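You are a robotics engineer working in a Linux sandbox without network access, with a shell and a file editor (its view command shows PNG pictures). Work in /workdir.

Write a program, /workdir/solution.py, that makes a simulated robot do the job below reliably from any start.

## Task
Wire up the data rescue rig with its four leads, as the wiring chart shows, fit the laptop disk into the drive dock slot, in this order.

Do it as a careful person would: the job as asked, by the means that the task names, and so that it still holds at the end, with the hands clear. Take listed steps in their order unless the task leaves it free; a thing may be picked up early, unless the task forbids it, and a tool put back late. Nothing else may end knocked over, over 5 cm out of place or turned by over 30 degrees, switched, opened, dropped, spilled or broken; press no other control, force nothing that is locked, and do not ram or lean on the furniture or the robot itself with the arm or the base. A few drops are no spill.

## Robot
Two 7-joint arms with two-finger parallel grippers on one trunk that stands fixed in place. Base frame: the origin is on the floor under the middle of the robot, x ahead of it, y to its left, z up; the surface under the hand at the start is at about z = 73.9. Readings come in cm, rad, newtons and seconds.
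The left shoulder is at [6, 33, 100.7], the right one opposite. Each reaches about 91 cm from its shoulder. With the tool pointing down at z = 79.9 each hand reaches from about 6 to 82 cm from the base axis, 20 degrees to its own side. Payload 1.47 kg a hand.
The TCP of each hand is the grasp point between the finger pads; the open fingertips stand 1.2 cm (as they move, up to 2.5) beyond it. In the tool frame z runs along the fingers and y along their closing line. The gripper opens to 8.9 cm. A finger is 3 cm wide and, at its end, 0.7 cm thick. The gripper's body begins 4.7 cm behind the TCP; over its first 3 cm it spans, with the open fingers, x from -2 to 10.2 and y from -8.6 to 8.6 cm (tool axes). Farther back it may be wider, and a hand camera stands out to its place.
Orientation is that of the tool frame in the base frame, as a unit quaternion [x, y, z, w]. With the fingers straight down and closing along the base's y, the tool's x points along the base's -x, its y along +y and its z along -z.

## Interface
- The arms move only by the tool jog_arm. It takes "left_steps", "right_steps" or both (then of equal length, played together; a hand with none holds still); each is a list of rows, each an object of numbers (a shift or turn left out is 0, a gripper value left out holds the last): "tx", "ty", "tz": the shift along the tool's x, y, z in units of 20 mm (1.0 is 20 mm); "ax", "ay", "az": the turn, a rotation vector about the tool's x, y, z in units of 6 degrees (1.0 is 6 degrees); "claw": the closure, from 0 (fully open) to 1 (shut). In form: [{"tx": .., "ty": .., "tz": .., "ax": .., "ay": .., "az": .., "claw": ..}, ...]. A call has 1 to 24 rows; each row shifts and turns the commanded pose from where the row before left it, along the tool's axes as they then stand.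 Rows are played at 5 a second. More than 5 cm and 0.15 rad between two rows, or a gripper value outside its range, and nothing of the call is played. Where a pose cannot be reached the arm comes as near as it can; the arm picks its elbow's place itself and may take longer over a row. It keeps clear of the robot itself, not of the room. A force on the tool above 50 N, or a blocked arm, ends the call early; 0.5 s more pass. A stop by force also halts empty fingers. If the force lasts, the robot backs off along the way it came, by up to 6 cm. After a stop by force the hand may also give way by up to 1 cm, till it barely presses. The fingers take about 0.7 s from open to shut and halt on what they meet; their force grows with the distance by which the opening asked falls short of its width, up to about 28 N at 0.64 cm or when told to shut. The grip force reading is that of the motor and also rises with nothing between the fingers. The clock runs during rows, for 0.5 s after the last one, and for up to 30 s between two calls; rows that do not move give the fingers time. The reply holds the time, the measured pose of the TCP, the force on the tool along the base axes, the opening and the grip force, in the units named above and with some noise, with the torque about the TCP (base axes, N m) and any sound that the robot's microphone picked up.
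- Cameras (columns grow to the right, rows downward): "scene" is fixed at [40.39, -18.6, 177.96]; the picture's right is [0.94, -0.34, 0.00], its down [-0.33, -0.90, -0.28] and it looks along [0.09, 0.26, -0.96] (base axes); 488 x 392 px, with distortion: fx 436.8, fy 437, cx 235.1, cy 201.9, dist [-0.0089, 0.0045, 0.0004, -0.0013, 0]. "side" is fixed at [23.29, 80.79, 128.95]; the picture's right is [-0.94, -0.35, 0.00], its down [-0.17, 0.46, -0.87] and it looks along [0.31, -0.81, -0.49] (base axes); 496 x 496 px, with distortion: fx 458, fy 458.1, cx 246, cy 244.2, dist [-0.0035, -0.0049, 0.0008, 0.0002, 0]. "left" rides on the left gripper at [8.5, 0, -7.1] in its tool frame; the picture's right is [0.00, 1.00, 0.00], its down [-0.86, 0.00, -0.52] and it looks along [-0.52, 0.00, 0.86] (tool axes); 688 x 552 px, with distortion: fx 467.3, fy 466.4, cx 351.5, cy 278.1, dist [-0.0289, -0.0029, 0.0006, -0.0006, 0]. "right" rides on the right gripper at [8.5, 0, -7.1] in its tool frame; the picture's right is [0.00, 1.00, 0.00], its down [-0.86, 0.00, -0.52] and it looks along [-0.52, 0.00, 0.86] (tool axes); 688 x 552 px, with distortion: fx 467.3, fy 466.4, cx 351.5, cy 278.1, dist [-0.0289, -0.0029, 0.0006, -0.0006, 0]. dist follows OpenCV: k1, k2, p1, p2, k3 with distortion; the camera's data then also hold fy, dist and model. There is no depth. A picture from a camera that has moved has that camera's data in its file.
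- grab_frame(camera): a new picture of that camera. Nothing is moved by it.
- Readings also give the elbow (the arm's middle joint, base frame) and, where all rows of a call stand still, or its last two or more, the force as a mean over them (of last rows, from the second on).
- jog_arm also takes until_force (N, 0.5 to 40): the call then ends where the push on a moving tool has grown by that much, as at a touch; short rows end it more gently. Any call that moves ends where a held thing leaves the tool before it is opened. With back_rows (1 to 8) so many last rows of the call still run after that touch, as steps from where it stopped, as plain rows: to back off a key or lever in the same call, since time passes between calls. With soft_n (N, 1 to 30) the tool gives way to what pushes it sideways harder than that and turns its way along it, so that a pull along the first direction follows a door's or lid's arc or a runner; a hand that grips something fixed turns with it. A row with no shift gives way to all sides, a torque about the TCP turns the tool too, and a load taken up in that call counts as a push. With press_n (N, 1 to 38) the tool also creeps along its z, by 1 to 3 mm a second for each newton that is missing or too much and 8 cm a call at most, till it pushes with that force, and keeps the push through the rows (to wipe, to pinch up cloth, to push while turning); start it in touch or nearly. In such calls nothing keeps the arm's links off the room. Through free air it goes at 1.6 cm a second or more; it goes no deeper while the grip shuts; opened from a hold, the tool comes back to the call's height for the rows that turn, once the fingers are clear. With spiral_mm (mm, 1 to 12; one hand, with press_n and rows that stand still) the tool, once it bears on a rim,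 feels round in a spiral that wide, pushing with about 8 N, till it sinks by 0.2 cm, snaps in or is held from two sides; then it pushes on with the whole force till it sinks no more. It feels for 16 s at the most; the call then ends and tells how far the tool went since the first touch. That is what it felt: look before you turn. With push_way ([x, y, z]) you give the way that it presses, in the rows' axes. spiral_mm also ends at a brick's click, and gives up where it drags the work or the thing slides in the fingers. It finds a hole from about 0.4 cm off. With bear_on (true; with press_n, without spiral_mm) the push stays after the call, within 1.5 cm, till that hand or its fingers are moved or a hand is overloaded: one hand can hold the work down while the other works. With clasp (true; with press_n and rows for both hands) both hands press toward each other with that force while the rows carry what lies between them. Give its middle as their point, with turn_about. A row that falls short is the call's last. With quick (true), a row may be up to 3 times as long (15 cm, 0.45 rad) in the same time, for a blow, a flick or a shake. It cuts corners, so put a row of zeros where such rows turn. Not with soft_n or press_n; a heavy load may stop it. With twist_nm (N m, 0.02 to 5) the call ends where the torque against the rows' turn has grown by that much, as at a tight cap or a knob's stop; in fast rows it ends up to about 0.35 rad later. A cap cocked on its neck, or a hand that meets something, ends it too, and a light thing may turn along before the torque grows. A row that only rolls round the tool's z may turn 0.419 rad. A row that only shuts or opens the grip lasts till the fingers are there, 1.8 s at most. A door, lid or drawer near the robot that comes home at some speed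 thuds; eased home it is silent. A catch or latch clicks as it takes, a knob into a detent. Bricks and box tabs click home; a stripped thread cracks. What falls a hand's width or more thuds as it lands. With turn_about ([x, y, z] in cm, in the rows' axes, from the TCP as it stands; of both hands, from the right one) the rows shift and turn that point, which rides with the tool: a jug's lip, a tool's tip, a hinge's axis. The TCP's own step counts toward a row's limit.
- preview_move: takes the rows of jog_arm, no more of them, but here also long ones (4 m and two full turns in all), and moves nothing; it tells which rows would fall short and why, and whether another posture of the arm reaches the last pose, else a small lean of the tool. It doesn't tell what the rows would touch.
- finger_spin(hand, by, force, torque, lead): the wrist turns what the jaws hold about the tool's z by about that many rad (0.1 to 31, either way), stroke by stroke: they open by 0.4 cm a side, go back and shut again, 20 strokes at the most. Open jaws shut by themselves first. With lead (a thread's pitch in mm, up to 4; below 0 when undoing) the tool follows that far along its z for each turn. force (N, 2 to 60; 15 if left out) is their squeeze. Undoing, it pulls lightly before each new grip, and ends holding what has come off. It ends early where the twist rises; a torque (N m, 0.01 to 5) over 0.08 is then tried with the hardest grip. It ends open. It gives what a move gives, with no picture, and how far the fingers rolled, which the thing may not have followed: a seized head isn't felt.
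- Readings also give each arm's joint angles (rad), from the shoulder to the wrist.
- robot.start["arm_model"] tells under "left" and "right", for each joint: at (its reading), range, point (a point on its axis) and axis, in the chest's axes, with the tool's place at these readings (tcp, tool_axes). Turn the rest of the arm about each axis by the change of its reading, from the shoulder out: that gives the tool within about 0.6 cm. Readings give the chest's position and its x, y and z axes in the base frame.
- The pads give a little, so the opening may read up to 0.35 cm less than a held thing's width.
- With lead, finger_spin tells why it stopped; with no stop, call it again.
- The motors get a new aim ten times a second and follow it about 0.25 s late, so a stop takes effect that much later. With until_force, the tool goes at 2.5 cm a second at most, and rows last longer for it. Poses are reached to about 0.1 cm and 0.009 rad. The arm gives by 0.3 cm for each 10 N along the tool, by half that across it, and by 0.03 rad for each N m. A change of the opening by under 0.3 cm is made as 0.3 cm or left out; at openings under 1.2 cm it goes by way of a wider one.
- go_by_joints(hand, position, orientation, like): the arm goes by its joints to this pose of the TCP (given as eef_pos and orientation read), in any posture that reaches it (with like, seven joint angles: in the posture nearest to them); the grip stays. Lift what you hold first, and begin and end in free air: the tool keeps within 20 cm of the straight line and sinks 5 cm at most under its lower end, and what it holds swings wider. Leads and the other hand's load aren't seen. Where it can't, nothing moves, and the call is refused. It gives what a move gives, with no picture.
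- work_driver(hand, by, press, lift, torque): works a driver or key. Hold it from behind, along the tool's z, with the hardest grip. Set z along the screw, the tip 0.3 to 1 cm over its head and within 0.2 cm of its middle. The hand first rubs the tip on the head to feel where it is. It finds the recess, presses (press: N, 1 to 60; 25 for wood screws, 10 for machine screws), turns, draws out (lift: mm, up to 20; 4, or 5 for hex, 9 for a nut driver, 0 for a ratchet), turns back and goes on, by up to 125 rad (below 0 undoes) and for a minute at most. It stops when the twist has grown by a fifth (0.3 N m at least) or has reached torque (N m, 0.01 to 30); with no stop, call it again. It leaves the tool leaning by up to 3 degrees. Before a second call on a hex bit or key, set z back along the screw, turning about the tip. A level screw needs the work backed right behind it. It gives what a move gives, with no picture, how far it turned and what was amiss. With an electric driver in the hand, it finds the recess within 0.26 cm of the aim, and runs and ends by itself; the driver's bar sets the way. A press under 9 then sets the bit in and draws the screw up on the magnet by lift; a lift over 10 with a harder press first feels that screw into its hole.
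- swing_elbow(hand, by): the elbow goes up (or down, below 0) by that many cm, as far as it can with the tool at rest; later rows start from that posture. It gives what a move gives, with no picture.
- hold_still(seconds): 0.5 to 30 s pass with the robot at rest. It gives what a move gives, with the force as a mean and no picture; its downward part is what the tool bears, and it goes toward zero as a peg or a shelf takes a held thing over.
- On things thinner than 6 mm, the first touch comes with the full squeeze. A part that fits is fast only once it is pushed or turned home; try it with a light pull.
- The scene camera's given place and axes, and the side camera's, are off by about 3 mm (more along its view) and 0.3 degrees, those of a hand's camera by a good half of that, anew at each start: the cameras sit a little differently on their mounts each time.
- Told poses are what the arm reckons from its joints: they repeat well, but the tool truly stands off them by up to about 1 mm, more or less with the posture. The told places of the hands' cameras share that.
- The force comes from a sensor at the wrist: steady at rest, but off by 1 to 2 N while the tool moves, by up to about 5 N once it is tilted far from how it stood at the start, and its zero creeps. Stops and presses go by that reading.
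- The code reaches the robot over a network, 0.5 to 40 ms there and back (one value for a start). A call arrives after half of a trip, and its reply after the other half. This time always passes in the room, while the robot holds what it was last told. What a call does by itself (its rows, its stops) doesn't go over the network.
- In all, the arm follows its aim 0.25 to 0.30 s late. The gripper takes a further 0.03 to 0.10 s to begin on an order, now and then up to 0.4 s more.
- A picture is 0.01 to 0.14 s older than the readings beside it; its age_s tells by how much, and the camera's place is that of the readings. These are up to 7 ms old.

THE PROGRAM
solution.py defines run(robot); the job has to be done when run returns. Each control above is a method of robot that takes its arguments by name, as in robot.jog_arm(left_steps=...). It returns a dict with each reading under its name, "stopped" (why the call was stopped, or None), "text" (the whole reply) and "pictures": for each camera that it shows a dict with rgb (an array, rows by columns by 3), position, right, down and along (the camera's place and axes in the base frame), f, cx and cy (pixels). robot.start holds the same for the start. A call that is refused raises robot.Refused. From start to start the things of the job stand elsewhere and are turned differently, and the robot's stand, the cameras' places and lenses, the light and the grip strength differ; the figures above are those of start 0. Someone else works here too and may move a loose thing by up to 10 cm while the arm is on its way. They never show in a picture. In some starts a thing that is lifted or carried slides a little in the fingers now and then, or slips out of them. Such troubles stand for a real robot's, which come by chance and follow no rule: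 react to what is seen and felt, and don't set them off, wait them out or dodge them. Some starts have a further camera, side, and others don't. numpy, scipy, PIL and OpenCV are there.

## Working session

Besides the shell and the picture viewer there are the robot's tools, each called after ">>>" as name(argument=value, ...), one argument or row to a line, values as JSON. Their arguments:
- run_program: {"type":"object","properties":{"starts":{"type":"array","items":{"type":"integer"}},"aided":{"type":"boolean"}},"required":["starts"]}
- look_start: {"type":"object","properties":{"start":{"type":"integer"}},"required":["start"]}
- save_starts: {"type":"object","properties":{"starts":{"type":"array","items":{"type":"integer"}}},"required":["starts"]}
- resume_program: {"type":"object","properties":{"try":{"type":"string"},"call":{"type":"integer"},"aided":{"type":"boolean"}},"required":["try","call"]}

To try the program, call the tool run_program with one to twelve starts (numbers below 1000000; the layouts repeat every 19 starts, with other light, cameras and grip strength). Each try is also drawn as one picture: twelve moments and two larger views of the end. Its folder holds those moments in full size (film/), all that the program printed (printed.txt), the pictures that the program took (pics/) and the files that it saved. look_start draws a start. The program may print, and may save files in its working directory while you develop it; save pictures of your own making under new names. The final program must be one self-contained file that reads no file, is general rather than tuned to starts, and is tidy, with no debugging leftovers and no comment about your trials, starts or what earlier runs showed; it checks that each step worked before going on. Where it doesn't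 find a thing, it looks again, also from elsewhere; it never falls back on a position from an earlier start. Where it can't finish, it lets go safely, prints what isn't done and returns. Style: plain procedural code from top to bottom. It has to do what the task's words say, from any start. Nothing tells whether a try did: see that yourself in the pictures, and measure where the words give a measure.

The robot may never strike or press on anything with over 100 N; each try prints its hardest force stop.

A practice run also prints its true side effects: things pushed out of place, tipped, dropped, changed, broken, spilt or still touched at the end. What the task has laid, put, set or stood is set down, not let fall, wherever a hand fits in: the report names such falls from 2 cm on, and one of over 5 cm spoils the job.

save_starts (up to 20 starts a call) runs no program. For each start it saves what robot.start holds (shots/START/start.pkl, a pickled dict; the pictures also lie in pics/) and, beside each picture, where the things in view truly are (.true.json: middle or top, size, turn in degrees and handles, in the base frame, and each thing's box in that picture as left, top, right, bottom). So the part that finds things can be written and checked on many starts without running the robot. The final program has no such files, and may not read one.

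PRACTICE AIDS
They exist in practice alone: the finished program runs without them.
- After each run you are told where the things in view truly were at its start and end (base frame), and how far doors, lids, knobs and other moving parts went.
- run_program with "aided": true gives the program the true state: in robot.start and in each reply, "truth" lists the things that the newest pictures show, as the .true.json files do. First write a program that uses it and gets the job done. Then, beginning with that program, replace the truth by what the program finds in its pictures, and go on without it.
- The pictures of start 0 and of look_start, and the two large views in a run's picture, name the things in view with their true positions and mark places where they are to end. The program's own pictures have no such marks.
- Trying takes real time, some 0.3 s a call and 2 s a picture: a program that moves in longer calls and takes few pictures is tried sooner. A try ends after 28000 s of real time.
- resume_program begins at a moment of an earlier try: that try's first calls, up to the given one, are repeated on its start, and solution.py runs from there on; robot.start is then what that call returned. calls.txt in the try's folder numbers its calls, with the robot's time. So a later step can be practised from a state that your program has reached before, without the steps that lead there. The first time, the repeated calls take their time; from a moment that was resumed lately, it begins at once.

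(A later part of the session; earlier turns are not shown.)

```bash
cd /workdir && sed -n 140,760p solution.py
```

```text
def place_of(pose):
    return pose[:3, 3].copy()


def yaw_of(pose):
    return np.degrees(np.arctan2(pose[1, 0], pose[0, 0]))


def wrapped(degrees):
    return (degrees + 180) % 360 - 180


def shifted(pose, by):
    """The pose moved by a vector of the base frame."""
    pose = pose.copy()
    pose[:3, 3] += by
    return pose


def nudged(pose, change):
    """The pose moved by a shift and a turn vector in its own axes."""
    step = np.eye(4)
    step[:3, 3] = change[:3]
    step[:3, :3] = turn_matrix(change[3:])
    return pose @ step


def difference(pose, other):
    """The change that nudges one pose into the other."""
    step = inverse(pose) @ other
    return np.r_[step[:3, 3], turn_vector(step)]


def distance(pose, other):
    return np.linalg.norm(pose[:3, 3] - other[:3, 3])


def poses_between(start, end, step):
    """Evenly spaced poses on the straight way from one pose to another, without the first."""
    change = difference(start, end)
    count = int(np.linalg.norm(change * [1, 1, 1, 5, 5, 5]) / step) + 1
    return [nudged(start, change * (index + 1) / count) for index in range(count)]


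def placed(pose, points):
    return np.asarray(points, float) @ pose[:3, :3].T + pose[:3, 3]


def corners(xs, ys, zs):
    return np.array([(x, y, z) for x in xs for y in ys for z in zs], float)


def improve(change, residuals, slack, outlier=np.inf):
    """One robust Gauss-Newton step on a pose change whose parts have the spreads slack."""
    slack = np.asarray(slack, float)
    free = np.flatnonzero(slack)
    now = residuals(change)
    steps = np.diag([0.02] * 3 + [0.004] * 3)[free]
    slopes = np.array([(residuals(change + step) - now) / step.sum() for step in steps])
    weighted = slopes / (1 + (now / outlier) ** 2)
    change = change.copy()
    change[free] -= np.linalg.solve(weighted @ slopes.T + np.diag(slack[free] ** -2.0),
                                    weighted @ now + change[free] / slack[free] ** 2)
    return change


def finger_reach(opening):
    """How far the fingertips stand beyond the TCP; the fingers swing on links of 5.5 cm."""
    return np.sqrt(5.5 ** 2 - (opening / 2 - 0.9) ** 2) - 3.02


def finger_blocks(opening):
    """Boxes (x, y and z ranges in the tool frame) round both fingers and their links."""
    end, inner = finger_reach(opening), opening / 2
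    return [((-half, half), (side * inner, side * (inner + thick)), (end - far, end - near))
            for half, thick, near, far in ((1.6, 0.65, 0.0, 2.0), (0.8, 1.3, 0.45, 3.8),
                                           (1.7, 0.8, 1.6, 3.8), (1.9, 2.9, 3.6, 6.0),
                                           (1.9, 4.4, 5.0, 9.0))
            for side in (-1, 1)]


# ----------------------------------------------------------------------------------------
# Pictures
# ----------------------------------------------------------------------------------------

def make_view(picture, mount=None):
    """An undistorted picture with its camera; mount corrects the camera's told pose."""
    lens = np.array([[picture["f"], 0, picture["cx"]],
                     [0, picture.get("fy", picture["f"]), picture["cy"]], [0, 0, 1]])
    rgb = np.asarray(picture["rgb"], np.float32)
    maps = cv2.initUndistortRectifyMap(lens, np.asarray(picture.get("dist", np.zeros(5)), float),
                                       None, lens, rgb.shape[1::-1], cv2.CV_32FC1)
    rgb = cv2.remap(rgb, *maps, cv2.INTER_CUBIC, borderMode=cv2.BORDER_REPLICATE).clip(0)
    pose = np.eye(4)
    pose[:3] = np.transpose([picture[key] for key in ("right", "down", "along", "position")])
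    some = rgb[::4, ::4].reshape(-1, 3)
    plain = some[some.min(1) > 0.6 * some.max(1)]
    rgb /= np.median(plain[plain.sum(1) >= np.percentile(plain.sum(1), 60)], axis=0)
    return SimpleNamespace(rgb=rgb, grey=rgb.mean(2), lens=lens,
                           pose=pose if mount is None else pose @ mount,
                           open=np.ones(rgb.shape[:2], np.uint8))


def project(view, points):
    seen = placed(inverse(view.pose), points) @ view.lens.T
    return seen[..., :2] / np.maximum(seen[..., 2:], 0.5)


def blank_out(view, mask, points, rim=3):
    """Clear the part of a mask that the convex solid with these corners covers."""
    depth = placed(inverse(view.pose), points)[:, 2] - 1
    before, behind = np.flatnonzero(depth > 0), np.flatnonzero(depth <= 0)
    cuts = [(points[one] * depth[other] - points[other] * depth[one]) / (depth[other] - depth[one])
            for one in before for other in behind]
    if len(before):
        pixels = project(view, list(points[before]) + cuts)
        hull = cv2.convexHull(np.round(pixels).astype(np.int32))
        cv2.fillConvexPoly(mask, hull, 0)
        cv2.polylines(mask, [hull], True, 0, 2 * rim)


def flatten(view, layer, origin, across, down, shape):
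    """Resample a layer of a view onto a plane whose pixel steps are across and down."""
    plane = np.transpose([np.r_[across, 0], np.r_[down, 0], np.r_[origin, 1]])
    warp = view.lens @ (inverse(view.pose) @ plane)[:3]
    flat = cv2.warpPerspective(layer, warp, shape[::-1],
                               flags=cv2.INTER_LINEAR | cv2.WARP_INVERSE_MAP)
    rows, columns = np.ogrid[:shape[0], :shape[1]]
    flat[warp[2, 0] * columns + warp[2, 1] * rows + warp[2, 2] < 1] = 0
    return flat


def blur(layer, width):
    return cv2.GaussianBlur(layer, (0, 0), width)


def disc(width):
    size = int(width) | 1
    return cv2.getStructuringElement(cv2.MORPH_ELLIPSE, (size, size))


# ----------------------------------------------------------------------------------------
# Finding things by their print
# ----------------------------------------------------------------------------------------

PRINT_STEP = 0.05

# How far a fit may shift and turn a thing that stands upright, and one that may lie anyhow.
UPRIGHT = (2, 2, 2, 0, 0, 0.3)
ANYHOW = (2, 2, 2, 0.3, 0.3, 0.3)


@lru_cache(None)
def lettering(text):
    """A line of text as white on black, cut to its ink."""
    font = ImageFont.load_default(96)
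    sheet = Image.new("L", (110 * len(text), 160))
    ImageDraw.Draw(sheet).text((10, 10), text, fill=255, font=font, stroke_width=2)
    return np.asarray(sheet.crop(sheet.getbbox()), np.float32) / 255


def draw_print(width, bottom, top, lines, sockets=(), depth=0.0):
    """How a face looks: lines (text, right, up, size, ink) and sockets (right, kind, hole)."""
    fine = PRINT_STEP / 5
    shape = round((top - bottom) / PRINT_STEP), round(width / PRINT_STEP)
    sheet = np.zeros((5 * shape[0], 5 * shape[1]), np.float32)
    for text, right, up, size, ink in lines:
        word = cv2.resize(lettering(text), (round(size[0] / fine), round(size[1] / fine)))
        row = round((top - up) / fine - word.shape[0] / 2)
        column = round((right + width / 2) / fine - word.shape[1] / 2)
        sheet[row:row + word.shape[0], column:column + word.shape[1]] += ink * word
    ups, rights = np.mgrid[:sheet.shape[0], :sheet.shape[1]] * fine + fine / 2
    for right, kind, hole in sockets:
        sideways, upward = np.abs(rights - width / 2 - right), np.abs(top - ups - SOCKET_HEIGHT)
        wide, high = PLUGS[kind].rim
        outside = (np.hypot(sideways, upward) - wide / 2 if kind == "red"
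                   else np.maximum(sideways - wide / 2, upward - high / 2))
        sheet[outside < 0.03] = hole + 1
        sheet[outside < -0.03] = hole
    return SimpleNamespace(sheet=cv2.resize(sheet, shape[::-1], interpolation=cv2.INTER_AREA),
                           corner=(depth, (width - PRINT_STEP) / 2, top - PRINT_STEP / 2))


@lru_cache(None)
def device_print(name):
    device = DEVICES[name]
    ink = -1 if name == "POWER UNIT" else 1
    hole = {"POWER UNIT": -1.0, "BACKUP SERVER": -0.75}.get(name, -0.15)
    lines = [(name, 0, NAME_HEIGHT, device.name, ink)]
    lines += [(text, right, LABEL_HEIGHT, size, ink)
              for text, (right, _, size) in device.sockets.items()]
    return draw_print(device.case[1] - 0.6, 0.5, 7.0, lines,
                      [(right, kind, hole) for right, kind, _ in device.sockets.values()])


def socket_print(socket):
    """The part of a device's print right round one socket (device, label)."""
    name, label = socket
    whole = device_print(name)
    depth, left, top = whole.corner
    row = round((top - SOCKET_HEIGHT - 1.0) / PRINT_STEP)
    column = round((left + DEVICES[name].sockets[label][0] - 1.4) / PRINT_STEP)
    return SimpleNamespace(sheet=whole.sheet[row:row + 40, column:column + 56],
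                           corner=(depth, left - column * PRINT_STEP, top - row * PRINT_STEP))


@lru_cache(None)
def disk_print():
    return draw_print(5.6, 3.7, 8.8, [(*word, -1) for word in DISK_LABEL], depth=-DISK[0] / 2)


@lru_cache(None)
def rim_print():
    """The edges that the disk's plain side shows: its outline and the frame of its contacts."""
    pattern = draw_print(DISK[1] + 2, -1, DISK[2] + 1, (), depth=-DISK[0] / 2)
    for wide, high in (np.array(DISK[1:]) - 0.06, CONTACTS):
        ends = (np.array(pattern.corner[1:]) - [(wide / 2, high), (-wide / 2, 0.03)]) / PRINT_STEP
        cv2.rectangle(pattern.sheet, *ends.round().astype(int).tolist(), 1.0, 3)
    return pattern


def edges_of(view):
    """A view of the edges in a view, whichever of their sides is the brighter."""
    slope = np.hypot(*np.gradient(np.log(blur(view.grey, 1.2) + 0.1)))
    return SimpleNamespace(**{**vars(view), "grey": blur(slope / (slope + 0.03), 1.0)})


def face_picture(view, layer, pose, pattern, border=0, coarse=1):
    """A layer of a view, flattened onto a printed face and a border of so many pixels."""
    across, down = -pose[:3, 1] * PRINT_STEP, -pose[:3, 2] * PRINT_STEP
    origin = placed(pose, pattern.corner) + (across + down) * ((coarse - 1) / 2 - border * coarse)
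    shape = tuple(side // coarse + 2 * border for side in pattern.sheet.shape)
    return flatten(view, layer, origin, across * coarse, down * coarse, shape)


def detail(layer, seen, width):
    """The strokes of about that width in the seen part of a layer, at even contrast."""
    def smooth(values, by):
        return blur(values * seen, by) / (blur(seen, by) + 1e-3)
    strokes = (smooth(layer, width) - smooth(layer, 2.5 * width)) * seen
    power = smooth(strokes ** 2, 4 * width)
    return strokes / np.sqrt(power + 0.3 * (power * seen).sum() / (seen.sum() + 1) + 1e-9)


def search_print(view, pattern, guesses, reach, coarse=2):
    """The best match of a print within reach of any guessed pose, along that pose's face."""
    rows, columns = (side // coarse for side in pattern.sheet.shape)
    sheet = cv2.resize(pattern.sheet, (columns, rows), interpolation=cv2.INTER_AREA)
    wanted = detail(sheet, np.ones_like(sheet), 1.3)
    border = round(reach / PRINT_STEP / coarse)
    best = -1.0, guesses[0]
    for pose in guesses:
        seen = (face_picture(view, view.open * 255, pose, pattern, border, coarse) == 255)
        found = detail(face_picture(view, view.grey, pose, pattern, border, coarse),
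                       seen.astype(np.float32), 1.3)
        power = cv2.matchTemplate(found ** 2, np.ones_like(wanted), cv2.TM_CCORR)
        full = (wanted ** 2).sum()
        match = cv2.matchTemplate(found, wanted, cv2.TM_CCORR) / np.sqrt(
            full * np.maximum(power, 0.3 * full))
        _, score, _, (column, row) = cv2.minMaxLoc(match)
        if score > best[0]:
            offset = np.array([0, border - column, border - row]) * PRINT_STEP * coarse
            best = score, pose @ frame(offset)
    return best


def fit_print(view, pattern, guess, slack, widths=(3.0, 1.5)):
    """The pose at which a print matches a view best, and how well it does (0 to 1)."""
    change, score = np.zeros(6), 0.0
    for width in widths:
        seen = face_picture(view, view.open * 255, nudged(guess, change), pattern) == 255
        seen = cv2.erode(seen.astype(np.float32), disc(5))
        model = detail(pattern.sheet, seen, width).ravel()
        if model @ model < 100:
            return guess, 0.0

        def residuals(trial):
            face = face_picture(view, view.grey, nudged(guess, trial), pattern)
            found = detail(face, seen, width).ravel()
            return (found * np.linalg.norm(model) / (np.linalg.norm(found) + 1e-9) - model) / 5

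        for _ in range(12):
            before, change = change, improve(change, residuals, slack)
            if np.abs((change - before) * [1, 1, 1, 5, 5, 5]).max() < 0.003:
                break
        score = 1 - 12.5 * (residuals(change) ** 2).sum() / (model @ model)
    return nudged(guess, change), score


def fit_disk(view, guesses, reach, slack):
    """The disk's pose near one of the guesses, and how well its label or its plain side matches."""
    pattern, flip, coarse, widths = disk_print(), frame(), 2 + (reach > 5), (3.0, 1.5)
    if difference(guesses[0], view.pose)[0] > 0:
        pattern, flip, coarse, widths = rim_print(), frame(yaw=180), 5, (7.0, 4.0, 2.0)
        view = edges_of(view)
    pose = search_print(view, pattern, [guess @ flip for guess in guesses], reach, coarse)[1]
    pose, score = fit_print(view, pattern, pose, slack, widths)
    return pose @ flip, score


# ----------------------------------------------------------------------------------------
# Finding things by their outline
# ----------------------------------------------------------------------------------------

def outline(view, pose, parts, covers):
    """Points (own frame) along the outline of convex parts, with outward picture normals."""
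    solids = list(parts) + list(covers)
    pixels = [project(view, placed(pose, solid)).astype(np.float32) for solid in solids]
    rings = [cv2.convexHull(some, returnPoints=False).ravel() for some in pixels]
    points, normals = [], []
    for index, part in enumerate(parts):
        ring = np.r_[rings[index], rings[index][0]]
        sides = np.diff(pixels[index][ring], axis=0)
        lengths = np.linalg.norm(sides, axis=1) + 1e-6
        along = np.r_[0, np.cumsum(lengths)]
        stops = np.arange(0, along[-1], max(2.5, along[-1] / 200))
        side = np.searchsorted(along, stops, "right") - 1
        spots = np.transpose([np.interp(stops, along, axis) for axis in part[ring].T])
        bare = np.ones(len(spots), bool)
        for other in set(range(len(solids))) - {index}:
            hull = pixels[other][rings[other]]
            bare &= [cv2.pointPolygonTest(hull, tuple(pixel), True) < -1.5
                     for pixel in project(view, placed(pose, spots))]
        points.append(spots[bare])
        normals.append((sides[side, ::-1] * [1, -1] / lengths[side, None])[bare])
    return np.vstack(points), np.vstack(normals)


def search_outline(sight, parts, covers, guess):
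    """Slide and turn a guessed pose in its own plane until its outline lies on the best edges."""
    view, layer, mask = sight
    points, normals = (some[::2] for some in outline(view, guess, parts, covers))
    width = 0.06 * view.lens[0, 0] / distance(view.pose, guess)
    slopes = np.gradient(blur(layer, width))[::-1]
    shifts, middle = corners(np.arange(-12, 13), np.arange(-8, 9), [0]) / 10, parts[0].mean(0)
    best = 0.0, guess
    for yaw in range(-16, 17, 4):
        pose = guess @ frame(middle, yaw) @ frame(-middle)
        pixels = project(view, placed(pose, points + shifts[:, None])).T[::-1]
        fall = -sum(map_coordinates(slope, pixels, order=0) * normal[:, None]
                    for slope, normal in zip(slopes, normals.T))
        seen = map_coordinates(mask, pixels, order=0) > 0
        strength = np.where(seen, np.sqrt(fall.clip(0) * width), 0.2).mean(0)
        if strength.max() > best[0]:
            best = strength.max(), pose @ frame(shifts[strength.argmax()])
    return best[1]


def nearest_edges(layer, pixels, normals, reach):
    """Along each normal: the offset of the strongest near fall of the layer, and its steepness."""
    offsets = np.arange(-reach - 1, reach + 1.1, 0.5)
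    line = pixels[:, None] + offsets[:, None] * normals[:, None]
    values = map_coordinates(layer, (line[..., 1], line[..., 0]), order=1, mode="nearest")
    fall = (values[:, :-4] - values[:, 4:]) / 2
    offsets = offsets[2:-2]
    peaks = (fall[:, 1:-1] >= fall[:, :-2]) & (fall[:, 1:-1] >= fall[:, 2:])
    merit = fall[:, 1:-1] * peaks * np.exp(-(offsets[1:-1] / reach) ** 2)
    best, rows = merit.argmax(1) + 1, np.arange(len(pixels))
    before, top, after = (fall[rows, best + shift] for shift in (-1, 0, 1))
    fine = 0.25 * (before - after) / np.minimum(before - 2 * top + after, -1e-6)
    return offsets[best] + fine.clip(-0.25, 0.25), top * (merit.max(1) > 0)


def fit_outline(sight, parts, covers, guess, slack, reaches=(9, 6, 4, 3), faint=0.012):
    """Fit a solid's pose to a sight (view, layer, mask), in whose layer the solid is bright.

    Gives the pose, and the share of its visible outline that lies on an edge.
    """
    view, layer, mask = sight
    change, share = np.zeros(6), 0.0
    for reach in reaches:
        pose = nudged(guess, change)
        points, normals = outline(view, pose, parts, covers)
        pixels = project(view, placed(pose, points))
        seen = map_coordinates(mask, pixels.T[::-1], order=0) > 0
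        offsets, steep = nearest_edges(layer, pixels, normals, reach)
        good = seen & (steep > faint)
        if good.sum() < 12:
            return guess, 0.0

        def residuals(trial):
            moved = project(view, placed(nudged(guess, trial), points)) - pixels
            return ((moved * normals).sum(1) - offsets)[good] / 2

        for _ in range(3):
            change = improve(change, residuals, slack, outlier=reach / 7)
        share = (np.abs(residuals(change)) < 0.75).sum() / max(seen.sum(), 30)
    return nudged(guess, change), share


def finger_plates(opening):
    """The rubber pad and the plate of both fingers, with round corners, in the tool frame."""
    arc = np.linspace(0, np.pi / 2, 7)
    plates = []
    for half, short, faces in ((1.5, 0.1, (0.0, 0.2)), (1.6, 0.0, (0.15, 0.64))):
        end = finger_reach(opening) - short
        edge = [(sign * (half - 0.4 + 0.4 * np.cos(angle)), end - 0.4 + 0.4 * np.sin(angle))
                for angle in arc for sign in (-1, 1)] + [(-half, end - 3.6), (half, end - 3.6)]
        plates += [np.array([(x, side * (opening / 2 + out), z) for x, z in edge for out in faces])
                   for side in (-1, 1)]
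    return plates


def camera_mount(view, tool, opening):
    """The correction of a hand camera's told pose that puts the fingertips where it sees them."""
    covers = [corners(*block) for block in finger_blocks(opening)[4:]]
    to_camera = inverse(view.pose) @ tool
    plates, covers = ([placed(to_camera, solid) for solid in solids]
                      for solids in (finger_plates(opening), covers))
    pose, share = fit_outline((view, blur(-view.grey, 0.8), np.ones_like(view.open)), plates,
                              covers, view.pose, [0.3, 0.3, 0.4, 0.002, 0.002, 0.005],
                              reaches=(22, 14, 8, 5, 3, 3), faint=0.04)
    return inverse(pose) @ view.pose, share


# ----------------------------------------------------------------------------------------
# Finding things by their colour
# ----------------------------------------------------------------------------------------

MAP_STEP = 0.1


def colour_layer(view, colour):
    """How strongly each pixel has a lead's colour: about 0.6 on the lead and 0 on the table."""
    smooth = blur(view.rgb, 0.9)
    red, green, blue = smooth.transpose(2, 0, 1)

    def lead(one, other):
        return (one - other) / (one + other + 0.04)

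    if colour == "red":
        return lead(red, green) - np.abs(lead(green, blue)) / 2
    if colour == "yellow":
        return lead(np.minimum(red, green), blue)
    if colour == "blue":
        return np.minimum(lead(blue, red), 3 * lead(blue, green))
    light = smooth.max(2)
    coarse = cv2.resize(light, None, fx=1 / 8, fy=1 / 8, interpolation=cv2.INTER_AREA)
    plug_wide = 3.4 * view.lens[0, 0] / (view.pose[2, 3] - job.table + 3) / 8
    ground = blur(cv2.morphologyEx(coarse, cv2.MORPH_CLOSE, disc(plug_wide + 2)), 1.5)
    tint = np.maximum(lead(light, smooth.min(2)) - 0.15, 0)
    return (1 - light / cv2.resize(ground, light.shape[::-1]).clip(0.3) - 2 * tint).clip(-0.1)


def lead_mask(view, colour):
    """The pixels of a lead. Of the black one only those at a sharp edge, which shadows lack."""
    mask = colour_layer(view, colour) > 0.4
    if colour == "black":
        smooth = blur(view.rgb, 0.9)
        mask &= smooth.max(2) < 0.5 * cv2.dilate(smooth.min(2), disc(11))
    return mask


def table_map(view, layer, middle, height, half):
    """A layer as it would lie at that height, within half of a place; rows run along y."""
    size = 2 * round(half / MAP_STEP) + 1
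    return flatten(view, layer, np.r_[middle[:2] - half, height], (MAP_STEP, 0, 0),
                   (0, MAP_STEP, 0), (size, size))


def view_middle(view, height):
    """Where a view's axis comes down to that height."""
    along = view.pose[:3, 2]
    return place_of(view.pose) + along * (height - view.pose[2, 3]) / min(along[2], -0.3)


def patch_of(view, mask, height, least_width):
    """The middle of the largest patch of a mask that is at least so wide, or None."""
    middle, half = view_middle(view, height), 45
    flat = table_map(view, mask.astype(np.uint8) * view.open, middle, height, half)
    flat = cv2.morphologyEx(flat, cv2.MORPH_OPEN, disc(least_width / MAP_STEP))
    count, _, stats, centres = cv2.connectedComponentsWithStats(flat)
    if count < 2:
        return None
    largest = 1 + stats[1:, cv2.CC_STAT_AREA].argmax()
    return np.r_[middle[:2] - half + centres[largest] * MAP_STEP, height]


def plug_shape(colour, view, pose):
    """A plug's body and strain relief, and what hides or blurs their outline: cable and tip."""
    plug, rounding, inset = PLUGS[colour], 0.22, 0.245
    core = corners((inset - BODY_LENGTH, -inset), np.array([-1, 1]) * (plug.width / 2 - inset),
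                   np.array([-1, 1]) * (plug.thick / 2 - inset))
    ball = np.array([way / np.linalg.norm(way) for way in corners(*[(-1, 0, 1)] * 3) if way.any()])
    body = (core[:, None] + rounding * ball).reshape(-1, 3)

    def rod(*rings):
        return np.array([(x, radius * np.cos(angle), radius * np.sin(angle))
                         for x, radius in rings for angle in np.arange(16) * np.pi / 8])

    relief = rod((-BODY_LENGTH, 0.38), (-BODY_LENGTH - RELIEF_LENGTH, 0.27))
    cable = rod((-BODY_LENGTH - RELIEF_LENGTH, 0.25), (-BODY_LENGTH - RELIEF_LENGTH - 1, 0.3))
    tip_in_the_way = colour == "black" or difference(pose, view.pose)[0] > 0
    return [body, relief], [cable] + [corners(*plug_blocks(colour)[0])] * int(tip_in_the_way)


def plug_blocks(colour):
    """Boxes round a plug's tip, its body and its strain relief."""
    plug = PLUGS[colour]
    return [(along, (-wide / 2, wide / 2), (-high / 2, high / 2)) for along, (wide, high) in (
        ((0, plug.tip), np.array(plug.rim) - 0.14), ((-BODY_LENGTH, 0), (plug.width, plug.thick)),
        ((-BODY_LENGTH - RELIEF_LENGTH - 0.5, -BODY_LENGTH), (0.6, 0.6)))]


def plug_corners(colour, pose):
    return np.vstack([placed(pose, corners(*block)) for block in plug_blocks(colour)])


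@lru_cache(None)
def plug_stencils(colour, yaw):
    """Map weights for where a plug of that yaw shows its colour, and for where it does not."""
    across, along = np.mgrid[-42:43, -42:43] * MAP_STEP
    cosine, sine = np.cos(np.radians(yaw)), np.sin(np.radians(yaw))
    ahead = along * cosine + across * sine
    aside = np.abs(across * cosine - along * sine)
    end, half = BODY_LENGTH / 2, PLUGS[colour].width / 2
    outside = np.maximum(np.abs(ahead) - end, aside - half)
    body = outside < 0
    tail = (ahead < -end) & (ahead > -end - 2.4) & (aside < 0.22)
    flanks = (outside > 0.3) & (outside < 0.8) & (aside > 0.55) & (ahead < end)
    nose = (ahead > end + 1.2) & (ahead < end + 2.4) & (aside < 0.4)
    return (np.float32(0.7 * body / body.sum() + 0.3 * tail / tail.sum()),
            np.float32(0.85 * flanks / flanks.sum() + 0.15 * nose / nose.sum()))


def plug_guesses(view, colour, layer, mask):
    """The likeliest poses of plugs that lie on the table, with their scores, best first."""
    height = job.table + PLUGS[colour].thick / 2
    middle, half = view_middle(view, height), min(36, view.pose[2, 3] - height)
    coloured, plain = (table_map(view, np.float32(part * mask), middle, height, half)
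                       for part in (layer > 0.33, layer <= 0.33))
    yaws = range(-180, 180, 10)
    scores, best_yaw = np.zeros(coloured.shape, np.float32), np.zeros(coloured.shape)
    for yaw in yaws:
        inside, around = plug_stencils(colour, yaw)
        score = cv2.filter2D(coloured, -1, inside) ** 2 * cv2.filter2D(plain, -1, around)
        best_yaw[score > scores] = yaw
        scores = np.maximum(scores, score)
    guesses = []
    while len(guesses) < 5 and scores.max() > 0.3:
        _, score, _, (column, row) = cv2.minMaxLoc(scores)
        place = np.r_[middle[:2] - half + np.array([column, row]) * MAP_STEP, height]
        yaw = best_yaw[row, column]
        guesses.append((score, frame(place, yaw) @ frame((BODY_LENGTH / 2, 0, 0))))
        cv2.ellipse(scores, (column, row), (28, 11), yaw, 0, 360, 0, -1)
    return guesses


def plug_middle(pose):
    return placed(pose, (-BODY_LENGTH / 2, 0, 0))


def cable_behind(sight, pose):
    """How strongly a lead's colour runs on from the back of a plug, short breaks aside."""
    view, layer, mask = sight
    fan = [[(-BODY_LENGTH - back, back * aside, 0) for aside in np.linspace(-0.25, 0.25, 7)]
           for back in np.arange(0.4, 2.9, 0.2)]
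    pixels = project(view, placed(pose, fan)).T[::-1]
    return np.percentile(map_coordinates(layer * mask, pixels, order=0).max(0), 30)


def plugs_in(view, colour, expected=()):
    """The loose plugs of one colour that a view shows, the surest first."""
    layer, mask = colour_layer(view, colour), table_mask(view)
    bright = [lead_mask(view, other) for other in CHART if other not in (colour, "black")]
    whole = view, layer, mask
    sight = view, layer, mask * (1 - cv2.dilate(np.uint8(np.any(bright, axis=0)), disc(9)))
    plugs = []
    for score, guess in plug_guesses(view, colour, layer, mask) + [(0.45, one) for one in expected]:
        pose = search_outline(sight, *plug_shape(colour, view, guess), guess)
        turned = pose @ frame((-BODY_LENGTH, 0, 0), 180)
        if cable_behind(whole, turned) > cable_behind(whole, pose) + 0.15:
            pose = turned
        pose, share = fit_outline(sight, *plug_shape(colour, view, pose), pose,
                                  [0.5, 0.5, 0, 0, 0, 0.2], reaches=(5, 4, 3))
        sureness = score + share - 0.4 * (cable_behind(whole, pose) < 0.2)
        if share > 0.3 and sureness > 0.9 and on_rig(place_of(pose))[0] > -BENCH_DEPTH:
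            plugs.append(SimpleNamespace(colour=colour, pose=pose, sureness=sureness, sight=sight))
    return distinct(plugs)


def distinct(plugs):
    """The plugs, surest first, without those that lie on a surer one or on its strain relief."""
    kept = []
    for plug in sorted(plugs, key=lambda plug: -plug.sureness):
        seen_from = [placed(inverse(other.pose), plug_middle(plug.pose)) for other in kept]
        if not any(-6 < x < 1 and abs(y) < 1.05 for x, y, _ in seen_from):
            kept.append(plug)
    return kept


def front_mask(view):
    """Where a view shows the bench in front of the devices or beside their row."""
    mask = np.ones_like(view.open)
    rows, columns = np.ogrid[:mask.shape[0], :mask.shape[1]]
    rays = (inverse(job.rig) @ view.pose)[:3, :3] @ inverse(view.lens)
    ahead, aside, up = (ray[0] * columns + ray[1] * rows + ray[2] for ray in rays)
    x, y, z = on_rig(place_of(view.pose))
    length = z / np.maximum(-up, 0.05)
    mask[x + length * ahead > np.where(y + length * aside > 22, 20, 4)] = 0
    return mask * view.open


def table_mask(view):
    """Where a view can show loose leads: not on the rig, the disk or the fitted plugs."""
    mask = front_mask(view)
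    for pose, block in solid_things():
        blank_out(view, mask, placed(pose, corners(*block)), rim=2)
    return mask


def socket_pose(socket):
    """The pose of a plug that is fully home in a socket (device, label)."""
    name, label = socket
    return job.devices[name] @ frame((0, -DEVICES[name].sockets[label][0], SOCKET_HEIGHT))


def rig_things():
    """Boxes (pose and ranges) round the label feeder, the devices and the fitted plugs."""
    boxes = [(job.rig, FEEDER), (job.devices["SMALL MONITOR"], SCREEN)]
    for name, pose in job.devices.items():
```

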